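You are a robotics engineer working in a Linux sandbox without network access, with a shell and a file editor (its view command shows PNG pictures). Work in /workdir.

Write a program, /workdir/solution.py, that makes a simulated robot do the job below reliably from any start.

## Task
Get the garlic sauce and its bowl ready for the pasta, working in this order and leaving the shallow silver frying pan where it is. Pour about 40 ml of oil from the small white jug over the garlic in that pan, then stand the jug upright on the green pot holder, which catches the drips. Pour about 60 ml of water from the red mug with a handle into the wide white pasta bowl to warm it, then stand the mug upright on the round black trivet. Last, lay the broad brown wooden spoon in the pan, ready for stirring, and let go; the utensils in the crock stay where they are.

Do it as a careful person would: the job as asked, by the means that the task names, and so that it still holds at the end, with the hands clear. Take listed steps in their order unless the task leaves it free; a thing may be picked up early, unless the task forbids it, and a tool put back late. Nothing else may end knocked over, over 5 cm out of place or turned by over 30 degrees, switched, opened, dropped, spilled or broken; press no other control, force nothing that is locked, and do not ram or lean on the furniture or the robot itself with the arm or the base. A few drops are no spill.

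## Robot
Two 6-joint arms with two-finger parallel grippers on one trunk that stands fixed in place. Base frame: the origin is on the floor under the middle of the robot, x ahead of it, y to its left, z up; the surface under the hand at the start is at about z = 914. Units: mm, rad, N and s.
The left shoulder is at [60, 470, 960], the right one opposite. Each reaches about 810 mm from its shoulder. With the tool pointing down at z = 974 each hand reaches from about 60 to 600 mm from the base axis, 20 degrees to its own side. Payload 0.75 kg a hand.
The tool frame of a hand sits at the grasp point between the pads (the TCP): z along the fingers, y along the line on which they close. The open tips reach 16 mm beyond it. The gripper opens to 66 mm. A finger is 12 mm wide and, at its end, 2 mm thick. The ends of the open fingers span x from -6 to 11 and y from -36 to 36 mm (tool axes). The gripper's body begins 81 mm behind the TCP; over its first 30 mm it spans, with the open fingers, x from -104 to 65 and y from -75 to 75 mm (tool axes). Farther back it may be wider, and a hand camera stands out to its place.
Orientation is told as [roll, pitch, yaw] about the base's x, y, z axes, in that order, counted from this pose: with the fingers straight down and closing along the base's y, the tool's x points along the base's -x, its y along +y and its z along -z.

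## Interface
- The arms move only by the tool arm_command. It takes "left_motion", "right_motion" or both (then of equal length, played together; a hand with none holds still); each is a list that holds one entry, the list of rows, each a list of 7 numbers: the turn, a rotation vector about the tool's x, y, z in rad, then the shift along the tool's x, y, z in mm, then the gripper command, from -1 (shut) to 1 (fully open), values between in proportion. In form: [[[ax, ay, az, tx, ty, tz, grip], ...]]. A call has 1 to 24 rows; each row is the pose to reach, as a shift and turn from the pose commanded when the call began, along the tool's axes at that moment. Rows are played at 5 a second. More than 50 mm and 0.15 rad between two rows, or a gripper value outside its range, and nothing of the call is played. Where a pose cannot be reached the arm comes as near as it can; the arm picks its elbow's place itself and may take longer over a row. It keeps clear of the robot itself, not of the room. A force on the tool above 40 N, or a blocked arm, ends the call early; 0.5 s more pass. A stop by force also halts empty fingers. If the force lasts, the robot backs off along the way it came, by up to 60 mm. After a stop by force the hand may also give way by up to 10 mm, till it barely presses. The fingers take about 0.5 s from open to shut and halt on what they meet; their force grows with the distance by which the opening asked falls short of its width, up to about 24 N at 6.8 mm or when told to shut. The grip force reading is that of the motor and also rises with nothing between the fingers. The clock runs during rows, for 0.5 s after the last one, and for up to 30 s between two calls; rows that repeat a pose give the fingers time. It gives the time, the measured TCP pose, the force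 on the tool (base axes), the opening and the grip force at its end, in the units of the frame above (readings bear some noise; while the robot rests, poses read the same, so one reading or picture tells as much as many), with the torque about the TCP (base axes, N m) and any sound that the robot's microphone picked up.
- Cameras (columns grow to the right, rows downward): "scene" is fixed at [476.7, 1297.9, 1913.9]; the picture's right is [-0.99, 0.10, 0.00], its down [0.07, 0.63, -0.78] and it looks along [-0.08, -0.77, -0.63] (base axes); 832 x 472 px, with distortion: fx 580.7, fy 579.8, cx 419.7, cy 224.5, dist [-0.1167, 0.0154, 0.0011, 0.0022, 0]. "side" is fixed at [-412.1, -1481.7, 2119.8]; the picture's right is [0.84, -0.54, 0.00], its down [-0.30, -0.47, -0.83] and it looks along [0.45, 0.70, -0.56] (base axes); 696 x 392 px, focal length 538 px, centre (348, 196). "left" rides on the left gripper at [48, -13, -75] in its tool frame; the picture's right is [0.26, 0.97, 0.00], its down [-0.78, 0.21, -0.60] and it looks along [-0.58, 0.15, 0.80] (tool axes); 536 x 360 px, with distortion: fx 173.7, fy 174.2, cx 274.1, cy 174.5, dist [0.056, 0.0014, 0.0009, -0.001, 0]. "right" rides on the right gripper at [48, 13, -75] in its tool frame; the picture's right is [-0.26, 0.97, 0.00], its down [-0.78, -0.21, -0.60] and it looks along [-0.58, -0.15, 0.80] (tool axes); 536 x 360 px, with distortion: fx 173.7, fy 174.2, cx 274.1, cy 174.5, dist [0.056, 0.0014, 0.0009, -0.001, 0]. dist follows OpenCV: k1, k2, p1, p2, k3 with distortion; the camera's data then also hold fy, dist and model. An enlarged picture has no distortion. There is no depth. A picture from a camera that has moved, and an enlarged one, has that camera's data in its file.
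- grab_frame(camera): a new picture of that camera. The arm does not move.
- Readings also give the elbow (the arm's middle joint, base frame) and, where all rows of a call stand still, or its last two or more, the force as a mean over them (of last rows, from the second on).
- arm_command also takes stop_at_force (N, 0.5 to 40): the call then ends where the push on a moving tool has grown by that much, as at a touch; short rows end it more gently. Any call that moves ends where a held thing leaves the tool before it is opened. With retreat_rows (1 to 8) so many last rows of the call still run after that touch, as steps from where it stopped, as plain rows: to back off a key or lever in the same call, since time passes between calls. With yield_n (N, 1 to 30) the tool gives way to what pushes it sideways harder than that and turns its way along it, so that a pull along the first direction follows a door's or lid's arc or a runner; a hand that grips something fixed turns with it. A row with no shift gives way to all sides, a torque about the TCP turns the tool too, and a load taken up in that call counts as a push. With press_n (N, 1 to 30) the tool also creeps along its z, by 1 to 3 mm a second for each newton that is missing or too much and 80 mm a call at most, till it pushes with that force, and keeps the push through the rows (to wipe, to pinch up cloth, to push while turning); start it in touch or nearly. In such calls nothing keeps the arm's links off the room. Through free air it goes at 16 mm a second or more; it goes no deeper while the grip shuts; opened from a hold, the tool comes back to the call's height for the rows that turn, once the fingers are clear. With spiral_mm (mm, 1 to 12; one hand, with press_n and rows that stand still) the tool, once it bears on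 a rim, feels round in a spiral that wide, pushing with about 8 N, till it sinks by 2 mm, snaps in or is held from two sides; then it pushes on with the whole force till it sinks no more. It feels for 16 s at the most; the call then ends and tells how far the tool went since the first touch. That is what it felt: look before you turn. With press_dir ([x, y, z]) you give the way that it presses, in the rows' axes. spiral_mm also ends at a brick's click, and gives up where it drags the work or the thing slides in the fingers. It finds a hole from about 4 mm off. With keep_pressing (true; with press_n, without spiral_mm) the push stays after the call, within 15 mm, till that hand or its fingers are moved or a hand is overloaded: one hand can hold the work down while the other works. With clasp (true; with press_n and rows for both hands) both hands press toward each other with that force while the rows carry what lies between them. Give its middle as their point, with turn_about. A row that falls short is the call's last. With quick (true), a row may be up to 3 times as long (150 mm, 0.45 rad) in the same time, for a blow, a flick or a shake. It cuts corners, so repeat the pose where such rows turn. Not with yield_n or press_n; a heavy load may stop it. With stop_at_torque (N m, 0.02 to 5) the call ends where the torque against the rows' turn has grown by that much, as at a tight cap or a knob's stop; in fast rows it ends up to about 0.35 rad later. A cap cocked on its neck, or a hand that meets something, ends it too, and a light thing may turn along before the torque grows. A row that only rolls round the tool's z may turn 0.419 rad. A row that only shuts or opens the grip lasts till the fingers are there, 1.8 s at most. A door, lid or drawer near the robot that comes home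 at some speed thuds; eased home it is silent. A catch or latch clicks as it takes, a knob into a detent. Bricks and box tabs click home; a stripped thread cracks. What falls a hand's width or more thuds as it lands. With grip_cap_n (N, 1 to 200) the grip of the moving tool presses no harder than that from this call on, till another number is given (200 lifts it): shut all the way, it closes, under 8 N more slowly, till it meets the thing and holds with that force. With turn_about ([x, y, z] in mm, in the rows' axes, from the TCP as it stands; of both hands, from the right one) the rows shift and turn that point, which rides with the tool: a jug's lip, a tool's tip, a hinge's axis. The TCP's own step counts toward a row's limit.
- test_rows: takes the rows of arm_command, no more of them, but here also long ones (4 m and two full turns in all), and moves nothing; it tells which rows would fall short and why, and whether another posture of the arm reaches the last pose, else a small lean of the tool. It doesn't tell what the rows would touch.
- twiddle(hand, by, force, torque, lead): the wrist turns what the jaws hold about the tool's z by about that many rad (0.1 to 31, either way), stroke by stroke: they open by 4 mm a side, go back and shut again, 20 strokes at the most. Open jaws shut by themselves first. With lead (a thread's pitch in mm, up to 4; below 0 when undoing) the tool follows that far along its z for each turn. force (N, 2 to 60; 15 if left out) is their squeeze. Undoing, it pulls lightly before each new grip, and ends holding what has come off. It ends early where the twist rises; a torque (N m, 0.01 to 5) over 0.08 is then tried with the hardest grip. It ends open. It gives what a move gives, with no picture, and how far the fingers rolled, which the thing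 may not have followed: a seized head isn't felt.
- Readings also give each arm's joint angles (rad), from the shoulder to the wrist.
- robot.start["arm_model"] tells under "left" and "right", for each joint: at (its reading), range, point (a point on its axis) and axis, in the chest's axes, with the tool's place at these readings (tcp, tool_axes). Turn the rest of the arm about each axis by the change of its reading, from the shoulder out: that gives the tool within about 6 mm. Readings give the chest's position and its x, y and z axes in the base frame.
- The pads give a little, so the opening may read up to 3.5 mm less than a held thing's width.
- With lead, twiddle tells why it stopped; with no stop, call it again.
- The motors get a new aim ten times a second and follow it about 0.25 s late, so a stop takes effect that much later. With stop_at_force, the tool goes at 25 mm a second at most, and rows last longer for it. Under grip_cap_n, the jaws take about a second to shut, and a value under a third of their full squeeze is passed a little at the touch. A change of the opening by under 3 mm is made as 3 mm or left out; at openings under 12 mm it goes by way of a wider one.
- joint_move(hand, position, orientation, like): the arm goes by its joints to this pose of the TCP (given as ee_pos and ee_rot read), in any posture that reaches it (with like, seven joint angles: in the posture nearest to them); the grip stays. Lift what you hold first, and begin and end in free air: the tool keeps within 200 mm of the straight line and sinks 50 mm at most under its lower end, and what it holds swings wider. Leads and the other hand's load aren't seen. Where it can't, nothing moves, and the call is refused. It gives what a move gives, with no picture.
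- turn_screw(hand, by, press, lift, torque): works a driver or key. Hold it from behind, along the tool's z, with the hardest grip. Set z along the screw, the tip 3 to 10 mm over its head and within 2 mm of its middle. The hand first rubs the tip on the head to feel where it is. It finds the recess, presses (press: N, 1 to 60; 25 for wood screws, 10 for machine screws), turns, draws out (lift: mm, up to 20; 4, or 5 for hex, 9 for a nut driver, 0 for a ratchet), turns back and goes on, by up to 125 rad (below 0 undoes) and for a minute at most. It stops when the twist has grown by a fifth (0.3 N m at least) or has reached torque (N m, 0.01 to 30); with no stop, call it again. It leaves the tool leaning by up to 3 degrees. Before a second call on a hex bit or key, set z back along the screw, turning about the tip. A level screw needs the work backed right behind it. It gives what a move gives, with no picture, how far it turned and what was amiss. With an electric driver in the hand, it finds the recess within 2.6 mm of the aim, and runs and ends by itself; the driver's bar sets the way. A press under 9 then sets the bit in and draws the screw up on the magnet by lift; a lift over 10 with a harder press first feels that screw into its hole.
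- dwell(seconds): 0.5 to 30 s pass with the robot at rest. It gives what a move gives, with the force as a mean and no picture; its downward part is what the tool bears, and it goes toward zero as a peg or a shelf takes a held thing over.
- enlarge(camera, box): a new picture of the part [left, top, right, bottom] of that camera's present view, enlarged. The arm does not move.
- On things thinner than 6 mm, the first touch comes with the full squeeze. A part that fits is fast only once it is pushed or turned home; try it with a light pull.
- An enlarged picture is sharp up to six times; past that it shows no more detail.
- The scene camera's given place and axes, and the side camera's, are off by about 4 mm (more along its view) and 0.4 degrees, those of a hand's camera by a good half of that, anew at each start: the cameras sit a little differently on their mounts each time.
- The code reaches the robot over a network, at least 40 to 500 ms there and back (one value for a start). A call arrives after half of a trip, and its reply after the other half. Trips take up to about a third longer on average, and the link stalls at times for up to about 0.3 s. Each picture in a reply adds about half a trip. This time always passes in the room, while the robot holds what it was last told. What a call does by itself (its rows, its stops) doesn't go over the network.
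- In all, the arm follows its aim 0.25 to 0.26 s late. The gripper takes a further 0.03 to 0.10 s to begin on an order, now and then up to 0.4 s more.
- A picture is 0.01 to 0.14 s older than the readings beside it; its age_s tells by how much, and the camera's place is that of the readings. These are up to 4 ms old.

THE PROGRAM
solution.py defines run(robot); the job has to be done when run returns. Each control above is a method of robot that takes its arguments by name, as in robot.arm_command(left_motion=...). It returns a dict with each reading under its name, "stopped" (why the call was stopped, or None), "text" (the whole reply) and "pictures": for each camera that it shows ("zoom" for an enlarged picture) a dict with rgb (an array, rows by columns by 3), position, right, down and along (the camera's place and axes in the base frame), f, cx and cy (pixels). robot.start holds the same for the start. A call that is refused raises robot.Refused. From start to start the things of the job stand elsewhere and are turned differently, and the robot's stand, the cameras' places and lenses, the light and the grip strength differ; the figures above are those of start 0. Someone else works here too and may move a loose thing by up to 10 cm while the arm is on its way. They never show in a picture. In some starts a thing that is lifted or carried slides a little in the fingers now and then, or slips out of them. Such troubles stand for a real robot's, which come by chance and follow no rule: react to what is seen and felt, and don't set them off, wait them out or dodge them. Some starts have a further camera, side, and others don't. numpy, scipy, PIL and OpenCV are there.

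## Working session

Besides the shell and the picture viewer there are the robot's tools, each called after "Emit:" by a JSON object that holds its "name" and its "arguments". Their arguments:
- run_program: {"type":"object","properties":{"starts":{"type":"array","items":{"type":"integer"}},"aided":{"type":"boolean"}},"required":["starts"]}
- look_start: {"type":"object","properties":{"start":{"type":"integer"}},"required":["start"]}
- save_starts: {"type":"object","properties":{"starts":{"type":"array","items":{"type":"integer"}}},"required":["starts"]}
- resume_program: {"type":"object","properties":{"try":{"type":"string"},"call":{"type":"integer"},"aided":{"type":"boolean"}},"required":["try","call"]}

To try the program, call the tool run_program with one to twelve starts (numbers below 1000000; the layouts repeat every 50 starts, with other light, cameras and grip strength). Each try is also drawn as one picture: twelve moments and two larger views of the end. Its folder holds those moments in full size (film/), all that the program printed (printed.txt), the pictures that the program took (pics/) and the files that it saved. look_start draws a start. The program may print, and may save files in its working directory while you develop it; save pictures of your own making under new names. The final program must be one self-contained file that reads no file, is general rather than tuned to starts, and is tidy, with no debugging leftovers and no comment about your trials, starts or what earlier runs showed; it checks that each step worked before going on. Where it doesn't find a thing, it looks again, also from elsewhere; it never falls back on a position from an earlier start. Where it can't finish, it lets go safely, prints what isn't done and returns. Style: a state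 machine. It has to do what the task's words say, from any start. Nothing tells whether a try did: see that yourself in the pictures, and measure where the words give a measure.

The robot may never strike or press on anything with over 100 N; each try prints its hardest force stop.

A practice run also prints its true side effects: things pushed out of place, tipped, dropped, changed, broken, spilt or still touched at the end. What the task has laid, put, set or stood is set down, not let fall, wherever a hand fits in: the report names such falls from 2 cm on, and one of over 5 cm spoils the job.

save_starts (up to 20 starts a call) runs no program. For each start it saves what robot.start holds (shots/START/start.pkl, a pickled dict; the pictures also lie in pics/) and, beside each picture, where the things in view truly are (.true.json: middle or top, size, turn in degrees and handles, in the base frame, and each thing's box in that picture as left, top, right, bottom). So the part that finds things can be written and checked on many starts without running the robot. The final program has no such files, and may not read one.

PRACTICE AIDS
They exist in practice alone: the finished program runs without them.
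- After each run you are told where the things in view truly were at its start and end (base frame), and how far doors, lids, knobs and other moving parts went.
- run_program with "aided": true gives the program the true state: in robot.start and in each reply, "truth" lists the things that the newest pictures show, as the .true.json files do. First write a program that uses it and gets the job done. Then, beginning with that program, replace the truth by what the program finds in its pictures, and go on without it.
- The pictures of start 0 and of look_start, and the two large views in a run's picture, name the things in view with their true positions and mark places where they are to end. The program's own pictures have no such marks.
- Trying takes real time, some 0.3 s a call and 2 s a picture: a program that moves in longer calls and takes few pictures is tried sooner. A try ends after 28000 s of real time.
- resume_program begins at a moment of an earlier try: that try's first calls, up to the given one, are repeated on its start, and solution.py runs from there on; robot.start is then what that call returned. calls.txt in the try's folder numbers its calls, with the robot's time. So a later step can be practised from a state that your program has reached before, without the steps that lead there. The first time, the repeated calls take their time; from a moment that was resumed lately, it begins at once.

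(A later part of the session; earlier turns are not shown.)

```bash
cd /workdir && cat src/e_arm.py
```

```text
# ---------------------------------------------------------------- arms

class Link:
    """The robot and its newest readings."""

    def __init__(self, robot):
        self.robot, self.readings = robot, robot.start

    def move(self, control, **arguments):
        self.readings = getattr(self.robot, control)(**arguments)
        return self.readings.get("stopped")

    def picture(self, camera, box=None):
        reply = self.robot.grab_frame(camera=camera) if box is None else self.robot.enlarge(camera=camera, box=box)
        return Picture(reply["pictures"][camera if box is None else "zoom"])


def box_around(picture, points, margin):
    pixels = picture.project(points)
    corners = np.clip([pixels.min(0) - margin, pixels.max(0) + margin], [[0, 0], [20, 20]], [picture.size - 20, picture.size])
    return corners.astype(int).ravel().tolist()


Load = namedtuple("Load", "thing in_tool")


class Arm:
    """One arm, commanded in true poses. The joints read wrong by constant offsets, which it learns from pictures."""
    ERROR_SPREAD = np.r_[[0.05] * 6, [0.008] * 3, [3.0] * 3, [4.0] * 3]    # joints, tool turn, tool shift, base shift

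    def __init__(self, link, side):
        self.link, self.side, self.grip, self.load = link, side, 1.0, None
        self.errors, self.sightings, self.line_views = np.zeros(15), [], []
        self.view = Picture(link.readings["pictures"][side])
        self.command = self.read_pose
        self.mount = inv(self.read_pose) @ self.view.pose
        self.pinches = cache(lambda thing: rim_pinches(thing, self.mount[:3, 3]) if isinstance(thing, Vessel) else edge_pinches(thing))

    @property
    def read_pose(self):
        angles, position = (self.link.readings[f"{self.side}_ee_{key}"] for key in ("rot", "pos"))
        return pose(Rotation.from_euler("xyz", angles).as_matrix() @ DOWN, position)

    @property
    def joints(self):
        coarse = np.delete(np.array(self.link.readings[f"{self.side}_joint angles"], float), 2)
        fine = inverse_kinematics(self.side, self.read_pose, np.zeros(6))[0]
        return fine if abs(fine - coarse).max() < 0.03 else coarse

    @property
    def gap(self):
        return self.link.readings[f"{self.side}_finger_gap"]

    @property
    def tool(self):
        return self.tool_at(self.joints)

    @property
    def carried(self):
        """The pose of what the hand holds."""
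        return self.tool @ self.load.in_tool

    def tool_at(self, joints, errors=None):
        errors = self.errors if errors is None else errors
        tool = forward_kinematics(self.side, joints + errors[..., :6])[0] @ pose(rot(errors[..., 6:9]), errors[..., 9:12])
        return shifted(tool, errors[..., 12:])

    def joints_for(self, tools):
        ideal = shifted(tools, -self.errors[12:]) @ inv(pose(rot(self.errors[6:9]), self.errors[9:12]))
        return inverse_kinematics(self.side, ideal, self.errors[:6])

    def load_clouds(self):
        return [apply(self.carried, 1.2 * (self.load.thing.skin - self.load.thing.middle) + self.load.thing.middle)] if self.load else []

    def clouds(self):
        """Clouds of points whose hulls cover the arm and what it holds."""
        ball = unit(np.array([corner for corner in product((-1, 0, 1), repeat=3) if any(corner)]))
        (shoulder, elbow, wrist), tool = forward_kinematics(self.side, self.joints)[1], self.tool
        links = [np.vstack([shoulder + 90 * ball, elbow + 70 * ball]), np.vstack([elbow + 60 * ball, wrist + 50 * ball])]
        return links + [apply(tool, centre) + (radius + 11) * ball for *centre, radius in HAND_BALLS] + self.load_clouds()

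    # learning the errors

    def sight(self, picture, seen, known, doubt):
        """Learn from a frame that lies at `known` and showed at `seen` in this picture."""
        self.sightings.append((self.joints, self.mount @ inv(picture.pose) @ seen, known, np.asarray(doubt, float)))
        self.fit_errors()

    def sight_lines(self, picture):
        lines, lengths = straight_lines(picture)
        self.line_views.append((self.joints, lines, line_spread(lengths)))

    def sight_fingertips(self, pictures):
        """Correct the camera's place on the hand. The brightest of several pictures shows the dark fingers alone."""
        merged = Picture(self.link.robot.start["pictures"][self.side])
        merged.rgb, merged.pose = np.max([picture.rgb for picture in pictures], axis=0), self.mount
        fit = fit_shape(merged, Fingertips, np.eye(4), 2.5 * np.eye(6)[3:])
        note("fingertips", fit.support, fit.pose[:3, 3], (inv(fit.pose) @ self.mount)[:3, 3])
        if fit.support > 0.35:
            self.mount = inv(fit.pose) @ self.mount

    def search_errors(self):
        """Find the offsets that make the room's edges run along its three directions in all views."""
        random = np.random.default_rng(0)
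        trials = random.normal(size=(4000, 15)) * self.ERROR_SPREAD
        for blur in (0.04, 0.025, 0.015, 0.01, 0.005):
            score = -1.5 * ((trials / self.ERROR_SPREAD) ** 2).sum(1)
            for joints, lines, spread in self.line_views:
                misses = line_errors(lines, (self.tool_at(joints, trials) @ self.mount)[:, :3, :3])
                score += (np.exp(-0.5 * misses ** 2 / (spread ** 2 + blur ** 2)) / np.sqrt(spread / 0.02)).sum(1)
            best = trials[np.argsort(-score)[:30]]
            trials = np.vstack([best, np.repeat(best, 30, 0) + random.normal(size=(900, 15)) * self.ERROR_SPREAD * blur * 10])
        self.errors = np.r_[best[0, :9], np.zeros(6)]
        self.fit_errors()

    def fit_errors(self):
        def residuals(scaled):
            errors = scaled * self.ERROR_SPREAD
            parts = [scaled]
            for joints, lines, spread in self.line_views:
                tool = self.tool_at(joints, errors)
                misses = line_errors(lines, (tool @ self.mount)[:3, :3]) / spread
                parts += [0.4 * misses / np.sqrt(1 + misses ** 2 / 2), (tool - self.tool_at(joints, 0 * errors))[:3, 3] / 20]
            for joints, in_tool, known, doubt in self.sightings:
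                misses = difference(self.tool_at(joints, errors) @ in_tool, known) / doubt
                parts.append(misses / np.sqrt(1 + (misses ** 2).sum() / 25))
            return np.concatenate(parts)

        self.errors = least_squares(residuals, self.errors / self.ERROR_SPREAD, max_nfev=25).x * self.ERROR_SPREAD

    # pictures

    def picture(self, points=None):
        """A picture from the hand at its true pose; with points, an enlarged one around them."""
        tool, gap = self.tool, self.gap
        self.view.pose = tool @ self.mount
        picture = self.link.picture(self.side, None if points is None else box_around(self.view, points, 14))
        picture.pose = self.view.pose
        picture.hidden = lambda p: behind_fingers(apply(inv(tool), p), self.mount[:3, 3], gap)
        return picture

    def overview(self):
        """A picture from the hand for finding things beyond the fingers and their load."""
        picture = self.picture()
        fingers = [[(x, side * (self.gap / 2 + y), z) for z, width, *faces in FINGER for x in (-width, width) for y in faces]
                   for side in (1, -1)]
        picture.cover([apply(self.tool, finger) for finger in fingers] + self.load_clouds())
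        picture.closer = self.picture
        return picture

    # motion

    def swing(self, joints, halvings=3):
        """Go by the joints to a posture, through free air. A long or refused swing is made in halves."""
        start, stopped = self.joints, "the way is too long"
        if abs(joints - start)[0] < 1.3 or not halvings:
            goal = forward_kinematics(self.side, joints)[0]
            angles = Rotation.from_matrix(goal[:3, :3] @ DOWN).as_euler("xyz")
            try:
                stopped = self.link.move("joint_move", hand=self.side, position=goal[:3, 3].tolist(),
                                         orientation=angles.tolist(), like=np.insert(joints, 2, 0).tolist())
                self.command, halvings = self.read_pose if stopped else goal, 0
            except self.link.robot.Refused as refusal:
                stopped = str(refusal)
        if halvings:
            self.swing((start + joints) / 2, halvings - 1)
            self.swing(joints, halvings - 1)
        elif stopped:
            raise Trouble(f"the {self.side} arm did not get through: {stopped}")

    def play(self, commands):
        """Play commanded poses as rows, to their end."""
        rows, last = [], self.command
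        for command in commands:
            rows += list(between(last, command, 48, 0.145))
            last = command
        for first in range(0, len(rows), 24):
            steps = inv(self.command) @ np.array(rows[first:first + 24])
            motion = np.column_stack([rotvec(steps[:, :3, :3]), steps[:, :3, 3], np.full(len(steps), self.grip)])
            stopped = self.link.move("arm_command", **{f"{self.side}_motion": [motion.tolist()]})
            self.command = self.read_pose if stopped else self.command @ steps[-1]
            if stopped:
                raise Trouble(f"the {self.side} arm {stopped}")

    def friction(self, joints):
        """How far the aim has to lead each joint to move it one way and the other: most where it lifts the arm."""
        tool, (shoulder, elbow, wrist) = forward_kinematics(self.side, joints)
        lever = (0.3 * elbow + 0.5 * wrist + 0.2 * tool[:3, 3] - shoulder) @ polar(1, MIRROR[self.side] * joints[0])
        weight = np.array([0, lever / 900, 0.2, 0, 0, 0]) * isinstance(self.load and self.load.thing, Vessel)
        return (np.radians([-0.2, -0.55 - 0.0054 * abs(lever), -0.85, -0.2, -0.35, -0.15] - weight),
                np.radians([0.2, 0.1, 0.15, 0.2, 0.25, 0.15] - weight))

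    def follow(self, tools, extra=0.0):
        """Lead the tool through true poses, one a row."""
        path, slack = self.joints_for(np.asarray(tools))
        steps = np.diff(np.vstack([self.joints, path]), axis=0)
        if slack.min() < -0.06 or abs(steps).max() > 1.0:
            raise Trouble(f"the way is out of the {self.side} arm's reach")
        lead, aims = wrap(inverse_kinematics(self.side, self.command, np.zeros(6))[0] - self.joints), []
        for joints, step in zip(path, steps):
            lead = np.clip(lead + 8 * step, *self.friction(joints))
            aims.append(joints + lead + extra)
        self.play(forward_kinematics(self.side, np.array(aims))[0])

    def go(self, tools, mm=25, rad=0.1):
        """Straight moves through true poses."""
        way = [self.tool]
        for tool in np.reshape(tools, (-1, 4, 4)):
            way += list(between(way[-1], tool, mm, rad))
        self.follow(way[1:])

    def settle(self, tool, mm=2.0, rad=0.012):
        """Make up for what the soft joints still miss, until the tool rests at the pose."""
        extra = np.zeros(6)
        for _ in range(3):
            miss = difference(self.tool, tool)
            if norm(miss[3:]) < mm and norm(miss[:3]) < rad:
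                break
            extra = extra + np.clip(0.6 * (self.joints_for(tool)[0] - self.joints), -0.01, 0.01)
            self.follow([tool] * 2, extra)

    def set_grip(self, opening, rows=3):
        self.grip = float(np.clip(opening / 33 - 1, -1, 1))
        self.play([self.command] * rows)
```

```bash
cd /workdir && cat src/f_plan.py src/g_kitchen.py
```

```text
# ---------------------------------------------------------------- planning

# Balls (x, y, z, radius) that cover the hand, in tool axes. The first six are the fingers.
HAND_BALLS = np.array([(0, s * y, z, r) for y, z, r in ((16, 6, 11), (22, -22, 18), (28, -52, 26)) for s in (1, -1)]
                      + [(x, s * y, -95, r) for x, y, r in ((14, 61, 22), (-14, 61, 22), (0, 22, 31)) for s in (1, -1)]
                      + [(-93, 0, -122, 37), (-55, 0, -112, 30), (54, 0, -95, 27), (0, 0, -135, 40), (0, 0, -175, 40),
                         (0, 0, -215, 45)], float)
PAD = pose(position=-3.2 * X)    # the TCP, seen from the middle of the pads
# A block is an upright slab with round ends: x0, y0, x1, y1, radius, bottom, top.
TRUNK = np.array([0, -300, 0, 300, 100, 0, 1000.0])
# What stands around the work, measured from the pan's middle: the pots on the back burners, their handles,
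# the free burner, the spoon rest, and the things along the wall.
BACKGROUND = np.array([(250, 6, 250, 6, 110, 0, 1042), (222, -435, 222, -435, 104, 0, 1128), (93, -477, 93, -393, 10, 1030, 1048),
                       (186, 99, 149, 180, 22, 0, 1044), (183, -84, 142, -243, 14, 1005, 1045), (0, -435, 0, -435, 125, 0, 945),
                       (234, -245, 234, -245, 70, 0, 945), (245, 245, 245, 245, 45, 0, 962), (380, 200, 380, 1000, 110, 0, 1110)], float)
PAN_HANDLE = np.array([(-60, -115, -147, -277, 16, 0, 1024)], float)
Pinches = namedtuple("Pinches", "grasps costs sights")
Pour = namedtuple("Pour", "lip heading spot rise pull first")
Leg = namedtuple("Leg", "planner grasp pour place")
Stands = namedtuple("Stands", "frames costs")


def blocks_at(blocks, place):
    return list(blocks + np.r_[place[:2, 3], place[:2, 3], 0, 0, 0])


def blocks_of(shape, place, hollow):
    """The blocks that a thing takes up. The pan counts as full to the rim unless it is to be hollow."""
    x, y, z = place[:3, 3]
    if isinstance(shape, Utensil):
        ends = apply(place, [130 * X, -145 * X])
        return [(*ends[:, :2].ravel(), 30, 0, ends[:, 2].max() + 15)]
    blocks = [(x, y, x, y, shape.reach, 0, z + shape.height + 3)]
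    if isinstance(shape, Vessel):
        blocks.append((x, y, *apply(place, 68 * X)[:2], 9, 0, z + shape.height - 7))
    if shape is PAN and hollow:
        rim = apply(place, polar(shape.reach - 6, around(10)))[:, :2]
        blocks = [(*a, *b, 6, 0, z + shape.height) for a, b in zip(rim, np.roll(rim, 1, 0))] + [(x, y, x, y, shape.reach, 0, z + shape.floor)]
    return blocks + (blocks_at(PAN_HANDLE, place) if shape is PAN else [])


def ball_clearance(centres, radii, blocks):
    """The least free distance of each set of balls from the counter and the blocks."""
    start, span = blocks[:, :2], blocks[:, 2:4] - blocks[:, :2]
    offset = centres[..., None, :2] - start
    along = np.clip((offset * span).sum(-1) / ((span ** 2).sum(-1) + 1e-9), 0, 1)
    aside = norm(offset - along[..., None] * span, axis=-1) - blocks[:, 4]
    above = np.maximum(blocks[:, 5] - centres[..., 2:], centres[..., 2:] - blocks[:, 6])
    distance = np.where((aside > 0) & (above > 0), np.hypot(aside, above), np.maximum(aside, above))
    return (np.minimum(distance.min(-1), centres[..., 2] - COUNTER) - radii).min(-1)


def arm_clearance(side, joints, tools, blocks, balls=HAND_BALLS):
    elbow, wrist = np.moveaxis(forward_kinematics(side, joints)[1][..., 1:, None, :], -3, 0)
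    forearm = elbow + np.array([[0.3], [0.55], [0.8]]) * (wrist - elbow)
    hand = apply(tools.reshape(-1, 4, 4), balls[:, :3]).reshape(tools.shape[:-2] + (-1, 3))
    own_body = norm((hand - SHOULDER[side])[..., :2], axis=-1).min(-1) - 130
    return np.minimum(own_body, ball_clearance(np.concatenate([hand, forearm], -2), np.r_[balls[:, 3], [42] * 3], blocks))


def load_clearance(thing, frames, blocks):
    return ball_clearance(apply(frames.reshape(-1, 4, 4), thing.skin), 7, blocks).reshape(frames.shape[:-2])


def rim_pinch(vessel, azimuth, lean, flip):
    """The tool's pose, in the vessel's axes, with one finger inside the wall and one outside."""
    depth, radius = 35 - 15 * abs(lean), vessel.profile(vessel.height - 10) - vessel.wall / 2 - 1
    sunk = depth - 16 * np.cos(lean) - 6 * abs(np.sin(lean))
    tool = pose(spin(X, lean) @ spin(Z, np.pi / 2) @ DOWN @ spin(Z, np.pi * flip), [radius, 0, vessel.height - sunk]) @ PAD
    slant = (vessel.profile(vessel.height) - vessel.profile(vessel.height - depth - 5)) / depth
    return pose(spin(Z, azimuth)) @ turned(tool, min(1.5 * slant, 0) * Y, apply(tool, 7 * Z))


def lips_for(vessel, grasp, eye):
    """The places on the rim to pour over with this grasp, and their costs.

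    They lie across from the pinch, or the weight would twist the vessel in the fingers, and in view of the hand's camera.
    """
    away = bearing(grasp[:3, 3]) + np.pi
    lips = np.pi + np.linspace(-0.5, 0.5, 7) if vessel.spout else away + np.linspace(-0.25, 0.25, 3)
    points = vessel.inner_wall(np.arange(25, 65, 10)[:, None, None], lips[:, None] + np.linspace(-1.5, 1.5, 13))
    view = (vessel.open_to(points, apply(grasp, eye)) & ~behind_fingers(apply(inv(grasp), points), eye, 5)).mean((0, 2))
    twist = abs(wrap(lips - away))
    usable = (view > 0.05) & (abs(wrap(lips)) > 0.9) & (twist < 0.7)
    return lips[usable], (12 * ramp(view, 0.35, 0.1) ** 1.5 + 3 * twist)[usable]


def rim_pinches(vessel, eye):
    """All usable pinches, each with its cost and the further cost of pouring with it."""
    finger = np.array([(s * (6 + (16 - z) / 4), y, z) for s in (-1, 0, 1) for y in (-22, -12, -2, 2, 12, 22) for z in (16, 6, -4, -16)])
    pinches = []
    for lean in np.arange(-vessel.most_lean, vessel.most_lean + 0.01, 0.15):
        for flip in (0, 1):
            for azimuth in around(24):
                grasp = rim_pinch(vessel, azimuth, lean, flip)
                beside_handle = norm(apply(grasp, finger)[:, None] - vessel.handle, axis=-1).min() > 12
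                if beside_handle and (not vessel.spout or abs(azimuth) < 1.9):
                    cost = 3 * max(abs(lean) - 0.3, 0) + 0.6 * abs(azimuth) * bool(vessel.spout)
                    pinches.append((grasp, cost, lips_for(vessel, grasp, eye)[1].min(initial=np.inf)))
    return Pinches(*map(np.array, zip(*pinches)))


def edge_pinches(utensil):
    """Pinches from edge to edge, from either face. A pinch that leans across lets the utensil roll in the fingers."""
    pinches = []
    for face, flip, across, along in product((0, np.pi), (0, np.pi), (0, 0.1, -0.1, 0.2, -0.2, 0.33, -0.33), np.linspace(-0.45, 0.45, 7)):
        grasp = utensil.hold @ pose(spin(X, face + across) @ spin(Y, along) @ DOWN @ spin(Z, flip))
        pinches.append((grasp @ pose(position=(27 * abs(across) - 7) * Z) @ PAD, 150 * across ** 2 + 3 * abs(across) + abs(along), 0.0))
    return Pinches(*map(np.array, zip(*pinches)))


def homeward(side, position):
    return unit((SHOULDER[side] - position) * [1, 1, 0])


def hover(tools, height=45):
    """The poses from which the fingers slide along their length to these."""
    return shifted(tools, -tools[..., :3, 2] * height / np.maximum(-tools[..., 2:3, 2], 0.6))


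def tilted(vessel, pour, tilt):
    """The vessel's pose at a tilt: from the first tilt on, its lip is over the spot and all of it above the spot."""
    lip, heading, spot, rise, pull, first = (np.asarray(part) for part in pour)
    rotation = spin(Z, heading) @ spin(Y, tilt) @ spin(Z, -lip)
    heights = np.linspace(0, vessel.height, 11)
    edge = vessel.radius(vessel.height, lip)
    drop = (np.multiply.outer(np.cos(tilt), vessel.height - heights)
            + np.asarray(np.sin(tilt))[..., None] * (vessel.profile(heights) - edge[..., None])).max(-1)
    position = spot + np.maximum(drop, rise)[..., None] * Z + ramp(tilt, first, 0.0)[..., None] * pull
    return pose(rotation, position - (rotation @ polar(edge, lip, vessel.height)[..., None])[..., 0])


class Planner:
    """Finds poses and ways for one arm and one thing among the others. `care` scales the margins that it demands."""

    def __init__(self, arm, thing, blocks, care):
        self.arm, self.thing, self.blocks, self.care = arm, thing, blocks, care
        self.balls = HAND_BALLS if isinstance(thing, Vessel) else HAND_BALLS[6:]    # fingers have to go in beside a flat thing

    def margin(self, tools, frames=None, stride=0.7):
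        """For each row of tool poses, with the thing's poses: 1 where all is roomy, below 0 where the row can't be passed through."""
        joints, slack = self.arm.joints_for(tools)
        slack = np.minimum(slack, joints[..., 2] - 0.62 - 0.1 * self.care)    # a straight elbow reads false forces
        steady = abs(np.diff(joints, axis=-2)).max((-1, -2), initial=0) < stride
        margin = np.array(np.where(steady, np.minimum((slack.min(-1) - 0.08 * self.care) / 0.3, 1), -1))
        open_rows = margin > 0
        if open_rows.any():
            free = arm_clearance(self.arm.side, joints[open_rows], tools[open_rows], self.blocks, self.balls).min(-1)
            if frames is not None:
                free = np.minimum(free, load_clearance(self.thing, frames[open_rows], self.blocks).min(-1, initial=99) + 4)
            margin[open_rows] = np.minimum(margin[open_rows], (free - 8 - 6 * self.care) / 15)
        return margin

    def holds(self, grasps, frames):
        """What it costs to take or leave the thing with each grasp at each of these poses."""
        costs = []
        for grasp in grasps:
            tools = frames @ grasp
            margin = self.margin(np.stack([hover(tools), tools], 1))
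            costs.append(np.where(margin > 0, 1.5 * (1 - margin), np.inf))
        return np.array(costs)

    def pours(self, grasp, target, place, tilts):
        """Ways to pour into the target with this grasp over this range of tilts, with their costs, the best first."""
        vessel = self.thing
        (lips, sights), home = lips_for(vessel, grasp, self.arm.mount[:3, 3]), homeward(self.arm.side, place[:3, 3])
        if not len(lips):
            return []
        k, heading, aside, rise = (a.reshape(-1, 1) for a in np.meshgrid(range(len(lips)), around(30), target.aims, [20, 50, 80]))
        spot = apply(place, (target.height + 20) * Z) + aside[..., None] * home + polar(target.lead, heading)
        options = Pour(lips[k], heading, spot, rise, 0 * spot, tilts[0] + 0 * heading)
        cost = (aside / 40 + rise / 50 + sights[k])[:, 0]
        frames = tilted(vessel, options, np.array(tilts))
        margin = self.margin(frames @ grasp, frames, stride=2.5)
        best = np.repeat([k for k in np.argsort(cost - 1.5 * margin) if margin[k] > 0][:30], 4)
        if not len(best):
            return []
        pull = np.resize([0, 70, 140, 210], len(best))
        options = Pour(*(part[best] for part in options))._replace(pull=pull[:, None, None] * home)
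        frames = tilted(vessel, options, np.linspace(0, tilts[1], 13))
        margin = self.margin(frames @ grasp, frames, stride=0.45)
        cost = cost[best] + pull / 300 + 1.5 * (1 - margin)
        return [(cost[k], Pour(*(part[k, 0] for part in options))) for k in np.argsort(cost) if margin[k] > 0]

    def route(self, grasp, start, end):
        """Poses that carry the thing level from start to end, over or round the things between."""
        def raised(frame, height, pull):
            rise = max(height - frame[2, 3], 0)
            return shifted(frame, rise * Z + pull * homeward(self.arm.side, frame[:3, 3]) * ramp(rise, 0, 40))

        turn = difference(start, end)[2]
        for height in COUNTER + np.array([130, 90, 50, 185]):
            for leave, arrive, bow in ((0, 0, 0), (50, 0, 0), (0, 50, 0), (60, 60, 0), (130, 0, 0), (0, 130, 0), (130, 130, 0),
                                       (40, 40, 90), (40, 40, -90)):
                first, last = raised(start, height, leave), raised(end, height, arrive)
                span = (last - first)[:3, 3]
                for angle in (turn, turn - 2 * np.pi * np.sign(turn)):
                    middle = nudged(first, np.r_[angle / 2 * Z, span / 2 + bow * unit(np.cross(Z, span))])
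                    corners = [start, first, middle, last, end]
                    frames = np.concatenate([between(a, b, 14, 0.07) for a, b in zip(corners, corners[1:])])
                    if isinstance(self.thing, Vessel):    # at both ends it is bound to be near to what it rests on
                        free = shifted(frames, np.outer(np.maximum(COUNTER + 40 - frames[:, 2, 3], 0), Z))
                    else:
                        free = frames[np.minimum(*(norm((frames - rest)[:, :3, 3], axis=1) for rest in (start, end))) > 58]
                    if self.margin((frames @ grasp)[None], free[None], stride=0.35)[0] > 0:
                        return frames
        return None

    def linked(self, grasp, start, pours, stands):
        """The cheapest of the pours and of the stands that routes join up: the cost and the leg."""
        costs = stands.costs + self.holds([grasp], stands.frames)[0]
        for pour_cost, pour in pours[:9:3]:
            middle = start if pour is None else tilted(self.thing, pour, 0.0)
            if pour is None or self.route(grasp, start, middle) is not None:
                turns = abs(wrap(bearing(stands.frames[:, :3, 0]) - bearing(middle[:3, 0])))
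                for k in np.argsort(costs + 0.15 * turns)[:4]:
                    if costs[k] < np.inf and self.route(grasp, middle, stands.frames[k]) is not None:
                        return pour_cost + costs[k], Leg(self, grasp, pour, stands.frames[k])
        return np.inf, None


def standing(vessel, spots, costs, blocks):
    """The poses in which the vessel has room on the spots, and their costs."""
    frames = pose(spin(Z, around(24)), spots[:, None]).reshape(-1, 4, 4)
    room = load_clearance(vessel, shifted(frames, 30 * Z), blocks) > 14
    return Stands(frames[room], np.repeat(costs, 24)[room])


def lying(utensil, pan, place, blocks):
    """The poses in which the utensil has room with its tip on the pan's floor and its handle on the rim; flat is best."""
    tip, half_length, half_thickness = 80, utensil.hull[:, 0].max(), 4
    slope = np.arctan2(pan.height - pan.floor, pan.reach + tip)
    rolls = np.radians(np.add.outer([0, 180], [0, 15, -15, 30, -30, 50, -50, 70, -70])).ravel()
    lies = pose(spin(Y, slope), tip * X) @ pose(spin(X, rolls), -half_length * X)
    lies = shifted(lies, np.outer(pan.floor + half_thickness - apply(lies, utensil.hull)[..., 2].min(1), Z))
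    frames = (place @ pose(spin(Z, around(24)))[:, None] @ lies).reshape(-1, 4, 4)
    roomy = load_clearance(utensil, frames, blocks) > 12
    return Stands(frames[roomy], np.tile(8 * np.sin(rolls) ** 2, 24)[roomy])


def next_leg(planners, start, goals, rests, pouring, held):
    """The first leg of the cheapest way to take the thing, pour from it if that is still to do, and leave it on a goal.

    A leg is all that one grasp does. Between legs the thing stands on one of the rests.
    `held` is the grasp with which the first planner's hand holds it already, if it does.
    """
    frames = np.concatenate([goals.frames, rests.frames])
    sets = [(planner, planner.arm.pinches(planner.thing)) for planner in planners if held is None or len(rests.frames)]
    if held is not None:
        sets.insert(0, (planners[0], Pinches(held[None], np.zeros(1), np.zeros(1))))
    owners = [planner for planner, pinches in sets for _ in pinches.costs]
    grasps, costs, sights = (np.concatenate(parts) for parts in zip(*(pinches for _, pinches in sets)))
    holds = np.vstack([planner.holds(pinches.grasps, np.concatenate([start[None], frames])) for planner, pinches in sets])
    takes, holds = holds[:, 0] + costs if held is None else np.r_[0, costs[1:] + np.inf], holds[:, 1:]
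    pause = np.r_[goals.costs + 9, rests.costs + 5]
    ends = np.r_[goals.costs, rests.costs + np.inf]
    ends = np.minimum(ends, pause + (holds + (costs + (holds + ends).min(1, initial=np.inf))[:, None]).min(0))
    finishes = (holds + ends).min(1, initial=np.inf)
    arrivals = (takes[:, None] + holds).min(0) + pause
    detours = (holds + arrivals).min(1, initial=np.inf) + costs if pouring else np.inf + costs
    bounds = np.minimum(takes, detours) + finishes
    sights = sights if pouring else 0 * costs
    least, best = np.inf, None
    for g in np.argsort(bounds + sights):
        if bounds[g] + sights[g] + 1.5 * bool(pouring) >= least:
            break
        pours = owners[g].pours(grasps[g], *pouring) if pouring else [(0, None)]
        if not pours or bounds[g] + pours[0][0] >= least:
            continue
        if takes[g] <= detours[g]:
            cost, leg = owners[g].linked(grasps[g], start, pours, Stands(frames, takes[g] + ends))
        else:
            carrier = (takes[:, None] + holds + pause + holds[g]).min(1).argmin()
            onward = takes[carrier] + pause + holds[g] + costs[g] + finishes[g]
            cost, leg = owners[carrier].linked(grasps[carrier], start, [(pours[0][0], None)], Stands(frames, onward))
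        if cost < least:
            least, best = cost, leg
    return least, best


# ---------------------------------------------------------------- the kitchen

class Kitchen:
    """Where the things are, and the fixed cameras that find them."""

    def __init__(self, link, arms):
        self.link, self.arms = link, arms
        self.cameras = [name for name in ("scene", "side") if name in link.robot.start["pictures"]]
        self.places, self.turns, self.stove = {}, {}, None

    def blocks(self, *left_out):
        things = [block for shape, place in self.places.items() if shape not in left_out
                  for block in blocks_of(shape, place, SPOON in left_out)]
        return np.array([TRUNK] + things + ([] if self.stove is None else blocks_at(BACKGROUND, self.stove)))

    def on_surface(self, spots):
        """The spots, each at the height of the counter or of the mat that lies there."""
        spots = spots * [1, 1, 0] + COUNTER * Z
        for mat in (HOLDER, TRIVET):
            if mat in self.places:
                spots[apart(pose(position=spots), self.places[mat]) < mat.reach, 2] = COUNTER + mat.floor
        return spots

    def goals(self, thing, dish, side):
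        """The poses in which the thing may be left on or in the dish; a vessel may stand a little nearer to the arm."""
        place = self.places[dish]
        if isinstance(thing, Utensil):
            return lying(thing, dish, place, np.array(self.blocks(thing, dish).tolist() + blocks_at(PAN_HANDLE, place)))
        steps = np.array([0, 18, 35])
        spots = apply(place, dish.floor * Z) + np.outer(steps, homeward(side, place[:3, 3]))
        return standing(thing, spots, steps / 15, self.blocks(thing))

    def rests(self, thing):
        """The poses on the free counter beside the stove, where both arms may reach a vessel."""
        spots = apply(self.stove, [(x, y, 0) for x in (-135, -80, -20, 40) for y in (200, 260)])
        gaps = np.min([apart(pose(position=spots), self.places[mat]) - 1.2 * mat.reach for mat in (HOLDER, TRIVET)], axis=0)
        spots = spots[(gaps > 42) & isinstance(thing, Vessel)]
        return standing(thing, spots, np.zeros(len(spots)), self.blocks(thing)) if len(spots) else Stands(np.zeros((0, 4, 4)), np.zeros(0))

    def picture(self, camera, box=None):
        """A picture from a fixed camera, set straight, with the arms and their loads masked out."""
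        picture = self.link.picture(camera, box)
        clouds = [cloud for arm in self.arms.values() for cloud in arm.clouds()]
        if camera not in self.turns:
            picture.cover(clouds)
            self.turns[camera] = fixed_camera_turn(picture)
        picture.pose = nudged(picture.pose, np.r_[self.turns[camera], 0, 0, 0])
        picture.cover(clouds)
        picture.closer = lambda points: self.picture(camera, box_around(picture, points, 4))
        return picture

    def views(self):
        return [self.picture(camera) for camera in self.cameras]

    @staticmethod
    def rate(shape, views, seed, reach):
        """How well each view shows the shape near the seed, and its pose there."""
        spots = grid_around(seed[:3, 3], reach, 2.5)
        scores, places = map(np.array, zip(*(best_place(view, shape.plain, spots, counter_colour(view)) for view in views)))
        return scores, pose(places[scores.argmax(), :3, :3], np.average(places[:, :3, 3], 0, scores ** 2 + 1e-9))

    def candidates(self, shape, views, spots):
        """Places where the shape may stand, the likeliest first: the score of each view, and the pose."""
        seeds = [item for view in views for item in likely_places(view, shape.plain, spots, counter_colour(view))]
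        found = []
        for _, seed in sorted(seeds, key=lambda item: -item[0])[:8]:
            if all(apart(seed, place) > 35 for _, place in found):
                found.append(self.rate(shape, views, seed, 25))
        return sorted(found, key=lambda item: -item[0].sum())

    def find_dish(self, dish, views, spots):
        scores, place = (self.candidates(dish, views, spots) or [(np.zeros(1), None)])[0]
        note("dish", dish.name, scores, place is not None and place[:3, 3])
        return place if scores.max() > 0.1 else None

    def find_vessel(self, vessel, views, spots):
        for _, guess in self.candidates(vessel, views, self.on_surface(spots))[:5]:
            fits = [recognise(view.closer(apply(guess, vessel.hull)), vessel, guess, 0.005, 12)
                    for view in views if view.shows(apply(guess, vessel.middle))]
            fit = max(fits, key=lambda fit: fit.support, default=Fit(guess, 0.0))
            note("examine", vessel.name, guess[:3, 3], fit.support, fit.pose[:3, 3], np.degrees(bearing(fit.pose[:3, 0])))
            if fit.support > vessel.least_support:
                return upright(fit.pose, self.on_surface(fit.pose[None, :3, 3])[0, 2])
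        return None

    @staticmethod
    def find_utensil(utensil, views, spots):
        """Only the hand's camera, the first view, shows it well enough."""
        view = views[0]
        colours = utensil.looks(*np.moveaxis(view.colour - counter_colour(view), -1, 0))
        for guess in likely_lies(view, colours, utensil, spots + 25 * Z):
            picture = view.closer(apply(guess, utensil.grown(40)))
            variants = product((0, np.pi), (0, -0.4, 0.4), (0, -30, 30))
            fit = fit_utensil(picture, utensil, [guess @ pose(spin(X, face + roll), slide * X) for face, roll, slide in variants], 10)
            note("examine", utensil.name, guess[:3, 3], fit.support, blade_match(view, colours, utensil, fit.pose), fit.pose[:3, 3], fit.pose[:3, 2], picture=picture, shape=utensil, frame=fit.pose)
            if fit.support > utensil.least_support and blade_match(view, colours, utensil, fit.pose) > 0.3:
                return fit.pose
        return None

    def find(self, shape, views, spots):
        """Note where the shape is, if it shows on or near one of the spots."""
        finder = {Vessel: self.find_vessel, Utensil: self.find_utensil}.get(type(shape), self.find_dish)
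        place = finder(shape, views, spots)
        if place is not None:
            self.places[shape] = place
            if shape is PAN and self.stove is None:
                self.stove = place
        return place is not None

    def has_moved(self, shape, views):
        """Whether the thing shows clearly better somewhere near than where it was; if so, note its new place."""
        old = self.places[shape]
        spots, there = grid_around(old[:3, 3], 120, 6), self.rate(shape, views, old, 12.5)[0].sum()
        for scores, place in self.candidates(shape, views, spots)[:1]:
            note("moved?", shape.name, there, scores, (place - old)[:2, 3])
            if apart(place, old) > 18 and scores.sum() > 1.3 * there + 0.05:
                return self.find(shape, views, spots) and apart(self.places[shape], old) > 18
        return False
```

```bash
cd /workdir && cat src/h_cook.py src/i_program.py
```

```text
# ---------------------------------------------------------------- skills

# Postures, as joint angles: out of the way, five views that set all joints differently, and views over the worktop.
PARK = np.array([-1.5, -0.6, 1.7, 0, 1.7, 0])
VIEWS = np.array([[0.1, -0.45, 1.55, 0, 1.4, 0], [0.75, -0.3, 1.35, 0.6, 1.75, 1.3], [0.65, -0.3, 1.35, -0.6, 1.75, -1.5],
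                  [0.5, -0.45, 1.6, 0.1, 1.1, 2.9], [0.9, -0.25, 1.45, -0.3, 1.0, -2.6]])
LOOKOUTS = np.array([[waist, -0.1, 1.25, 0, bend, 0] for bend in (1.5, 1.95) for waist in (0.1, 0.65, -0.45, 1.05)])
GAUGE_TILTS, POUR_TILTS = (0.3, 0.6, 0.9), (1.02, 1.47)
LIFT = 45


class Cook:
    """What the robot can do. Each skill raises Trouble if it does not work out."""

    def __init__(self, robot):
        self.link = Link(robot)
        self.arms = {side: Arm(self.link, side) for side in SHOULDER}
        self.kitchen = Kitchen(self.link, self.arms)
        self.places = self.kitchen.places

    # with empty hands

    def calibrate(self, arm):
        arm.line_views.clear()
        pictures = []
        for joints in VIEWS:
            arm.swing(joints)
            pictures.append(arm.picture())
            arm.sight_lines(pictures[-1])
        arm.sight_fingertips(pictures)
        arm.search_errors()
        arm.swing(PARK)

    def travel(self, arm, joints):
        """Swing to a posture, by way of high ones if the direct way is not free."""
        def high(posture):
            return np.r_[posture[0], -0.45, 1.45, posture[3], min(posture[4], 1.7), posture[5]]

        start, blocks = arm.joints, self.kitchen.blocks()
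        if abs(joints - start).max() < 0.06:
            return
        for way in ([joints], [high(joints), joints], [high(start), joints], [high(start), high(joints), joints]):
            postures = np.concatenate([np.linspace(a, b, 30) for a, b in zip([start] + way, way)])
            free = arm_clearance(arm.side, postures, arm.tool_at(postures), blocks)
            if (free > np.minimum(35, np.where(np.arange(len(free)) < len(free) / 2, free[0], free[-1]) - 3)).all():
                break
        for posture in way:
            arm.swing(posture)

    def back_off(self, arm):
        """Let go of whatever is between the fingers, and draw them out from among the things."""
        arm.load = None
        if arm.grip == -1 and arm.gap > 2:
            arm.set_grip(max(arm.gap + 10, Vessel.opening), 5)
        for height in (70, 45):
            if arm.tool[2, 3] < COUNTER + 160 and arm.joints_for(hover(arm.tool, height))[1] > 0:
                return arm.go(hover(arm.tool, height), mm=8)

    def search(self, shape, side):
        """Look for a thing from one lookout after the other, with the hand's camera and the fixed ones."""
        arm = self.arms[side]
        for joints in LOOKOUTS:
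            self.travel(arm, joints)
            if arm.grip < 1:
                arm.set_grip(66)
            views = [arm.overview()] + ([] if isinstance(shape, Utensil) else self.kitchen.views())
            if self.kitchen.find(shape, views, worktop(side)):
                return
        raise Trouble(f"the {shape.name} was not found")

    def look_at(self, arm, thing, doubt):
        """Measure a resting thing with the hand's camera; its pose as seen from this hand."""
        place, tool = self.places[thing], arm.tool
        picture = arm.picture(apply(place, thing.hull))
        if isinstance(thing, Utensil):
            fit = fit_utensil(picture, thing, [place, place @ pose(spin(X, np.pi))][:1 + (doubt > 8)], doubt)
        elif doubt > 8:
            fit = recognise(picture, thing, place, 0.03, doubt)
        else:
            fit = fit_shape(picture, thing, place, np.diag([0.012, 0.012, 0.05, doubt, doubt, 0.7 * doubt]))
        note("look", thing.name, "support %.2f" % fit.support, "shift", difference(place, fit.pose) * [57, 57, 57, 1, 1, 1], picture=picture, shape=thing, frame=fit.pose)
        if fit.support < thing.least_support:
            del self.places[thing]
            raise Trouble(f"the {thing.name} is not where it was")
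        if isinstance(thing, Vessel):
            arm.sight(picture, fit.pose, upright(fit.pose, place[2, 3]), [0.02, 0.02, 1, 50, 50, 3])
        seen = arm.tool @ inv(tool) @ fit.pose
        self.places[thing] = upright(seen, place[2, 3]) if isinstance(thing, Vessel) else seen
        return seen

    def approach(self, leg):
        planner, tool = leg.planner, self.places[leg.planner.thing] @ leg.grasp
        heights = [h for h in (130, 105, 80) if planner.margin(np.array([[hover(tool, h), hover(tool)]]))[0] > 0] + [55]
        self.travel(planner.arm, planner.arm.joints_for(hover(tool, heights[0] + 8))[0])
        self.look_at(planner.arm, planner.thing, 12)

    def take(self, leg):
        """Steer the fingers to the grasp by sight, and shut them."""
        arm, thing = leg.planner.arm, leg.planner.thing
        seen = self.places[thing]
        arm.set_grip(thing.opening)
        for height in (50, 0) if isinstance(thing, Vessel) else (50, 22, 0):
            for _ in range(4):
                aim = hover(seen @ leg.grasp, height)
                arm.go(aim, mm=12)
                arm.settle(aim if height else hover(aim, max((arm.tool - aim)[2, 3], 0)))    # the tips may stand on something
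                seen = self.look_at(arm, thing, 4)
                miss = difference(np.eye(4), inv(arm.tool) @ hover(seen @ leg.grasp, height))
                note("miss", miss * [57, 57, 57, 1, 1, 1], self.link.readings[arm.side + "_contact_force"])
                distance = norm(miss[3:] * [1, 1, 0.5])
                if distance < 2.5 + height / 30 and norm(miss[:3]) < 0.035:
                    break
        if distance > 6:
            raise Trouble(f"the fingers did not get round the {thing.name}")
        arm.set_grip(0, 5)
        note("gap", arm.gap)
        arm.load = Load(thing, inv(arm.tool) @ seen)
        if not thing.gaps[0] < arm.gap < thing.gaps[1] or self.feel(arm) < 0.25:
            arm.load = None
            del self.places[thing]
            raise Trouble(f"the fingers missed the {thing.name}")

    # with a load

    @staticmethod
    def holds(arm):
        return arm.load is not None and arm.gap > 1.5

    def feel(self, arm):
        """Measure how the held thing lies in the fingers; how well the picture bears that out, from 0 to 1."""
        thing, frame, tool = arm.load.thing, arm.carried, arm.tool
        if not self.holds(arm):
            raise Trouble(f"the {thing.name} slipped out of the fingers")
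        picture = arm.picture()
        guesses = [frame]
        if isinstance(thing, Utensil) and arm.gap < 14 and abs(arm.load.in_tool[1, 2]) < 0.7:    # it has rolled onto its faces
            guesses = [turned(frame, roll * frame[:3, 0], apply(tool, 7 * Z)) for roll in (1.4, -1.4)]
        fit = max((fit_in_hand(picture, thing, guess, tool) for guess in guesses), key=lambda fit: fit.support)
        note("in hand", "support %.2f" % fit.support, difference(np.eye(4), inv(frame) @ fit.pose)[:3] * 57, "tip", apply(inv(fit.pose) @ tool, 7 * Z), "tilt %.1f gap %.1f" % (np.degrees(tilt_of(fit.pose)), arm.gap), picture=picture, shape=thing, frame=fit.pose)
        if fit.support > 0.25 or len(guesses) > 1:
            arm.load = Load(thing, inv(tool) @ fit.pose)
        return fit.support

    def lift(self, arm):
        """Lift the thing gently off its place, square to it, and see how it hangs."""
        up = arm.carried[:3, 2] * np.sign(arm.carried[2, 2]) if abs(arm.carried[2, 2]) > 0.8 else -arm.tool[:3, 2]
        arm.go(shifted(arm.tool, LIFT * up), mm=5)
        self.feel(arm)

    def carry(self, planner, end, short):
        """Carry the held thing toward a pose, and stop so many mm short of it."""
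        arm = planner.arm
        for care in planner.care - np.array([0, 0.3, 0.6]):
            frames = Planner(arm, planner.thing, planner.blocks, care).route(inv(arm.load.in_tool), level(planner.thing, arm.carried), end)
            if frames is not None:
                far = np.flatnonzero(norm((frames - end)[:, :3, 3], axis=1) >= short)
                arm.follow(frames[:far.max(initial=0) + 1] @ inv(arm.load.in_tool))
                return self.feel(arm)
        raise Trouble(f"no way was found for the {planner.thing.name}")

    def tip(self, arm, pour, tilt, speed=0.07):
        """Tilt the held vessel along the pour's path, let it come to rest, and see how it hangs."""
        now = tilt_of(arm.carried)
        tilts = np.linspace(now, tilt, int(abs(tilt - now) / speed) + 2)[1:]
        arm.follow(tilted(arm.load.thing, pour, np.r_[tilts, [tilt] * 3]) @ inv(arm.load.in_tool))
        self.feel(arm)

    def gauge(self, arm, pour, expected, doubt):
        """Read the held vessel's filling at each of GAUGE_TILTS."""
        vessel, scores = arm.load.thing, {}
        for tilt in sorted(GAUGE_TILTS, reverse=bool(tilt_of(arm.carried) > GAUGE_TILTS[1])):
            self.tip(arm, pour, tilt)
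            picture = arm.picture(apply(arm.carried, vessel.inner_wall(np.array([[20], [70]]), around(12)).reshape(-1, 3)))
            scores[tilt] = filling_scores(picture, vessel, arm.carried)
            note("gauge", tilt, VOLUMES[scores[tilt].argmax()], scores[tilt].max(), picture=picture, shape=vessel, frame=arm.carried)
        return read_filling([scores[tilt] for tilt in GAUGE_TILTS], expected, doubt)

    def pour_down_to(self, arm, pour, capacity):
        """Tilt the vessel until it has this capacity left, or as near as the range allows; the capacity reached."""
        tilts = np.linspace(*POUR_TILTS, 60)
        capacities = np.array([arm.load.thing.capacity(pour.lip, tilt) for tilt in tilts])
        tilt = np.interp(-capacity, -capacities, tilts)
        self.tip(arm, pour, tilts[0])
        self.tip(arm, pour, tilt - 0.04, 0.025)
        self.tip(arm, pour, tilt, 0.025)
        self.link.move("dwell", seconds=3)
        note("PEAK", np.degrees(tilt), np.degrees(tilt_of(arm.carried)))
        self.tip(arm, pour, tilts[0])
        return np.interp(tilt, tilts, capacities)

    def lower(self, arm, frame, deepest=25):
        """Lower the held thing until it rests, which should be in this pose. The soft arm then lags behind its aim."""
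        tool = frame @ inv(arm.load.in_tool)
        arm.go(shifted(tool, 10 * Z), mm=5)
        for depth in np.arange(-7, deepest, 3):
            before = arm.tool[2, 3]
            arm.follow([shifted(tool, -depth * Z)] * 2)
            height = arm.tool[2, 3] - tool[2, 3]
            note("lower", depth, (arm.tool - tool)[:3, 3], self.link.readings[arm.side + "_contact_force"])
            if height + depth > 3.5 + max(height, 0) / 2 and before - arm.tool[2, 3] < 1.5:
                return arm.follow([arm.tool] * 2)
        raise Trouble(f"nothing was felt under the {arm.load.thing.name}")

    def set_down(self, arm, frame):
        vessel = arm.load.thing
        self.lower(arm, frame)
        self.feel(arm)
        if tilt_of(arm.carried) > 0.15:
            raise Trouble(f"the {vessel.name} does not stand level")
        self.places[vessel] = upright(arm.carried, frame[2, 3])
        self.back_off(arm)

    def lay_down(self, arm, frame):
        """Lay the held utensil down without pressing on it. It may roll flat as it touches."""
        utensil, tool = arm.load.thing, frame @ inv(arm.load.in_tool)
        arm.go(shifted(tool, 8 * Z), mm=5)
        with suppress(Trouble):
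            arm.go([shifted(tool, -2 * Z)] * 3, mm=3)
        note("laid", (arm.tool - tool)[:3, 3], arm.gap)
        flat = frame @ pose(spin(X, -np.arctan2(frame[2, 1], frame[2, 2])))
        self.places[utensil] = shifted(flat, -28 * abs(frame[2, 1]) * Z)
        self.back_off(arm)


def level(thing, frame):
    return upright(frame) if isinstance(thing, Vessel) else frame


# ---------------------------------------------------------------- the state machine

class State(Enum):
    CALIBRATE = auto()
    SURVEY = auto()
    PLAN = auto()
    APPROACH = auto()
    TAKE = auto()
    CARRY = auto()
    GAUGE = auto()
    POUR = auto()
    PLACE = auto()
    RECOVER = auto()
    GIVE_UP = auto()
    END = auto()


@dataclass
class Dose:
    """A pour, and what is known of it so far. Volumes are those that the gauge reads."""
    liquid: str
    target: Dish
    amount: float
    usual: float                # the filling to expect
    clings: float               # what stays in the vessel beyond its capacity
    full: np.ndarray = None     # the readings before the first round
    capacity: float = None      # that of a round whose outcome is still to be read
    poured: float = 0.0
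    rounds: int = 0

    @property
    def done(self):
        return self.poured > self.amount - 3 and self.capacity is None or self.rounds > 4

    def read(self, readings):
        """Take in what the gauge shows. Where it shows nothing, the reckoning stands."""
        seen = readings[np.isfinite(readings)]
        if self.full is None:
            self.full = np.nan_to_num(readings, nan=np.median(seen) if len(seen) else self.usual)
        elif len(seen):
            self.poured = np.nanmedian(self.full - readings)
            if self.capacity is not None:
                self.clings = np.clip(self.full.mean() - self.poured - self.capacity, -10, 30)
        self.capacity = None


@dataclass
class Job:
    """What is to be done with one thing, and the arm on its side."""
    thing: object
    side: str
    goal: Dish
    dose: Dose = None

    @property
    def pours(self):
        return self.dose is not None and not self.dose.done


class Program:
    PATIENCE = 10    # troubles and changes of plan, for each job

    def __init__(self, robot):
        self.cook = Cook(robot)
        self.arms, self.kitchen, self.places = self.cook.arms, self.cook.kitchen, self.cook.places
        self.jobs = [Job(JUG, "left", HOLDER, Dose("oil", PAN, 40, usual=102, clings=13)),
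                     Job(MUG, "left", TRIVET, Dose("water", BOWL, 60, usual=117, clings=13)),
                     Job(SPOON, "right", PAN)]
        self.job, self.leg, self.calibrated, self.setbacks = self.jobs[0], None, set(), Counter()

    def run(self):
        state = State.CALIBRATE
        while state is not State.END:
            note("STATE", state.name, self.job.thing.name)
            try:
                state = getattr(self, state.name.lower())()
            except (Trouble, self.cook.link.robot.Refused) as trouble:
                print(f"{state.name}: {trouble}")
                state = self.again(State.RECOVER)
        for job in self.jobs:
            if job.dose and job.dose.poured < 0.8 * job.dose.amount:
                print(f"Not done: {job.dose.poured:.0f} of {job.dose.amount} ml of {job.dose.liquid} are in the {job.dose.target.name}.")
            if not self.is_on_goal(job):
                print(f"Not done: the {job.thing.name} is not known to rest on the {job.goal.name}.")

    def again(self, state):
        self.setbacks[self.job.thing] += 1
        return state if self.setbacks[self.job.thing] <= self.PATIENCE else State.GIVE_UP

    @property
    def arm(self):
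        """The arm of the present leg."""
        return self.leg.planner.arm if self.leg else self.arms[self.job.side]

    def is_on_goal(self, job):
        if job.thing not in self.places or job.goal not in self.places or self.arm.load and self.arm.load.thing is job.thing:
            return False
        place, goal = self.places[job.thing], self.places[job.goal]
        if isinstance(job.thing, Vessel):
            return apart(place, goal) < 55
        blade = place @ pose(position=job.thing.blade)
        return apart(blade, goal) < 90 and blade[2, 3] < COUNTER + job.goal.height

    def has_moved(self, dish):
        return self.kitchen.has_moved(dish, self.kitchen.views() + [self.arm.overview()])

    # the states

    def calibrate(self):
        """Learn each arm's errors while the other is parked."""
        self.arms["right"].swing(PARK)
        for side, arm in self.arms.items():
            if side not in self.calibrated:
                self.cook.calibrate(arm)
                self.calibrated.add(side)
        return State.SURVEY

    def survey(self):
        """With the arms out of the way, see where the things are, and take up the first job that is open."""
        self.park()
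        views = self.kitchen.views()
        for shape in (PAN, BOWL, TRIVET, HOLDER, MUG, JUG):
            side = "right" if shape is PAN else "left"
            if shape in self.places:
                self.kitchen.has_moved(shape, views)
            elif not self.kitchen.find(shape, views, worktop(side)):
                self.cook.search(shape, side)
                self.park()
        open_jobs = [job for job in self.jobs if job.pours or not self.is_on_goal(job)]
        if not open_jobs:
            return State.END
        self.job, self.leg = open_jobs[0], None
        if self.job.thing not in self.places:
            self.cook.search(self.job.thing, self.job.side)
        return State.SURVEY if self.is_on_goal(self.job) and not self.job.pours else State.PLAN

    def plan(self):
        """Choose the next leg. Narrower margins and changes of grasp are for when nothing else will do."""
        job, load = self.job, self.arm.load
        blocks, start = self.kitchen.blocks(job.thing), level(job.thing, self.arm.carried) if load else self.places[job.thing]
        arms = sorted(self.arms.values(), key=lambda arm: arm is not self.arm)
        goals, rests = self.kitchen.goals(job.thing, job.goal, job.side), self.kitchen.rests(job.thing)
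        pouring = (job.dose.target, self.places[job.dose.target], POUR_TILTS) if job.pours else None
        least, best = np.inf, None
        for care, regrasps in ((1, 0), (0.5, 0), (0, 0), (1, 1), (0.5, 1), (0, 1), (-0.5, 0), (-0.5, 1)):
            penalty = (3 if load else 6) * (1 - care)
            if penalty + 7 * regrasps + 4 < least and (len(rests.frames) or not regrasps):
                planners = [Planner(arm, job.thing, blocks, care) for arm in arms[:1 + regrasps]]
                cost, leg = next_leg(planners, start, goals, Stands(*(part[:len(part) * regrasps] for part in rests)), pouring,
                                     inv(load.in_tool) if load else None)
                note("plan", care, regrasps, cost, describe(leg))
                if cost + penalty < least:
                    least, best = cost + penalty, leg
        if best is None:
            raise Trouble(f"no way was found for the {job.thing.name}")
        if best.planner.arm is not self.arm:
            self.park()
        self.leg = best
        return State.CARRY if load else State.APPROACH

    def approach(self):
        planned = self.places[self.job.thing]
        self.cook.approach(self.leg)
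        change = difference(planned, self.places[self.job.thing])
        return State.TAKE if norm(change[:3]) < 0.15 and norm(change[3:]) < 18 else self.again(State.PLAN)

    def take(self):
        self.cook.take(self.leg)
        self.cook.lift(self.arm)
        return State.PLAN

    def carry(self):
        """Carry the thing to where it pours or is set down, and make sure that its destination is still there."""
        job, leg = self.job, self.leg
        end, short = (tilted(job.thing, leg.pour, 0.0), 0) if leg.pour else (leg.place, LIFT)
        self.cook.carry(leg.planner, end, short)
        if self.has_moved(job.dose.target if leg.pour else job.goal):
            return self.again(State.PLAN)
        return State.GAUGE if leg.pour else State.PLACE

    def gauge(self):
        dose = self.job.dose
        expected = dose.usual if dose.full is None else dose.full.mean() - dose.poured
        readings = self.cook.gauge(self.arm, self.leg.pour, expected, 30 if dose.capacity is None else 10)
        dose.read(readings)
        note("DOSE", readings, dose.poured, dose.clings)
        if not dose.done:
            return State.POUR
        self.cook.tip(self.arm, self.leg.pour, 0.0)
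        return State.PLAN

    def pour(self):
        """One round of pouring. The first aims a little short, since too much can't be taken back."""
        dose = self.job.dose
        if self.has_moved(dose.target):
            self.cook.tip(self.arm, self.leg.pour, 0.0)
            return self.again(State.PLAN)
        rest = dose.full.mean() - dose.amount + (0 if dose.rounds else 8)
        dose.rounds += 1
        dose.capacity = self.cook.pour_down_to(self.arm, self.leg.pour, rest - dose.clings)
        dose.poured = dose.full.mean() - dose.capacity - dose.clings
        return State.GAUGE

    def place(self):
        (self.cook.set_down if isinstance(self.job.thing, Vessel) else self.cook.lay_down)(self.arm, self.leg.place)
        self.cook.look_at(self.arm, self.job.thing, 12)
        return State.SURVEY if self.is_on_goal(self.job) else self.again(State.SURVEY)

    def recover(self):
        """Get back to a state from which to plan anew: the thing level in the hand, or the hands empty and clear."""
        if len(self.calibrated) < len(self.arms):
            return State.CALIBRATE
        if self.cook.holds(self.arm):
            self.steady()
            return State.PLAN
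        if self.arm.load:
            self.places.pop(self.job.thing, None)
        self.cook.back_off(self.arm)
        return State.SURVEY

    def give_up(self):
        """Put back what is still in the hand, or else set it down where it is, and clear the hands."""
        arm, place = self.arm, self.places.get(self.job.thing)
        if self.cook.holds(arm):
            with suppress(Trouble):
                self.steady()
                self.cook.carry(self.leg.planner, place, 15)
            with suppress(Trouble):
                self.cook.lower(arm, shifted(level(self.job.thing, arm.carried), -15 * Z), arm.carried[2, 3] - COUNTER)
        with suppress(Trouble):
            self.cook.back_off(arm)
            self.park()
        return State.END

    # shared steps

    def park(self):
        for arm in self.arms.values():
            self.cook.travel(arm, PARK)

    def steady(self):
        """Bring the held thing level and clear of what is under it."""
        self.cook.feel(self.arm)
        if self.leg.pour and tilt_of(self.arm.carried) > 0.2 and self.job.dose.rounds + (self.arm.carried[2, 3] > COUNTER + 55):
            self.cook.tip(self.arm, self.leg.pour, 0.0)
        elif self.arm.carried[2, 3] < COUNTER + (40 if isinstance(self.job.thing, Vessel) else 75):
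            self.cook.lift(self.arm)


def run(robot):
    Program(robot).run()
```

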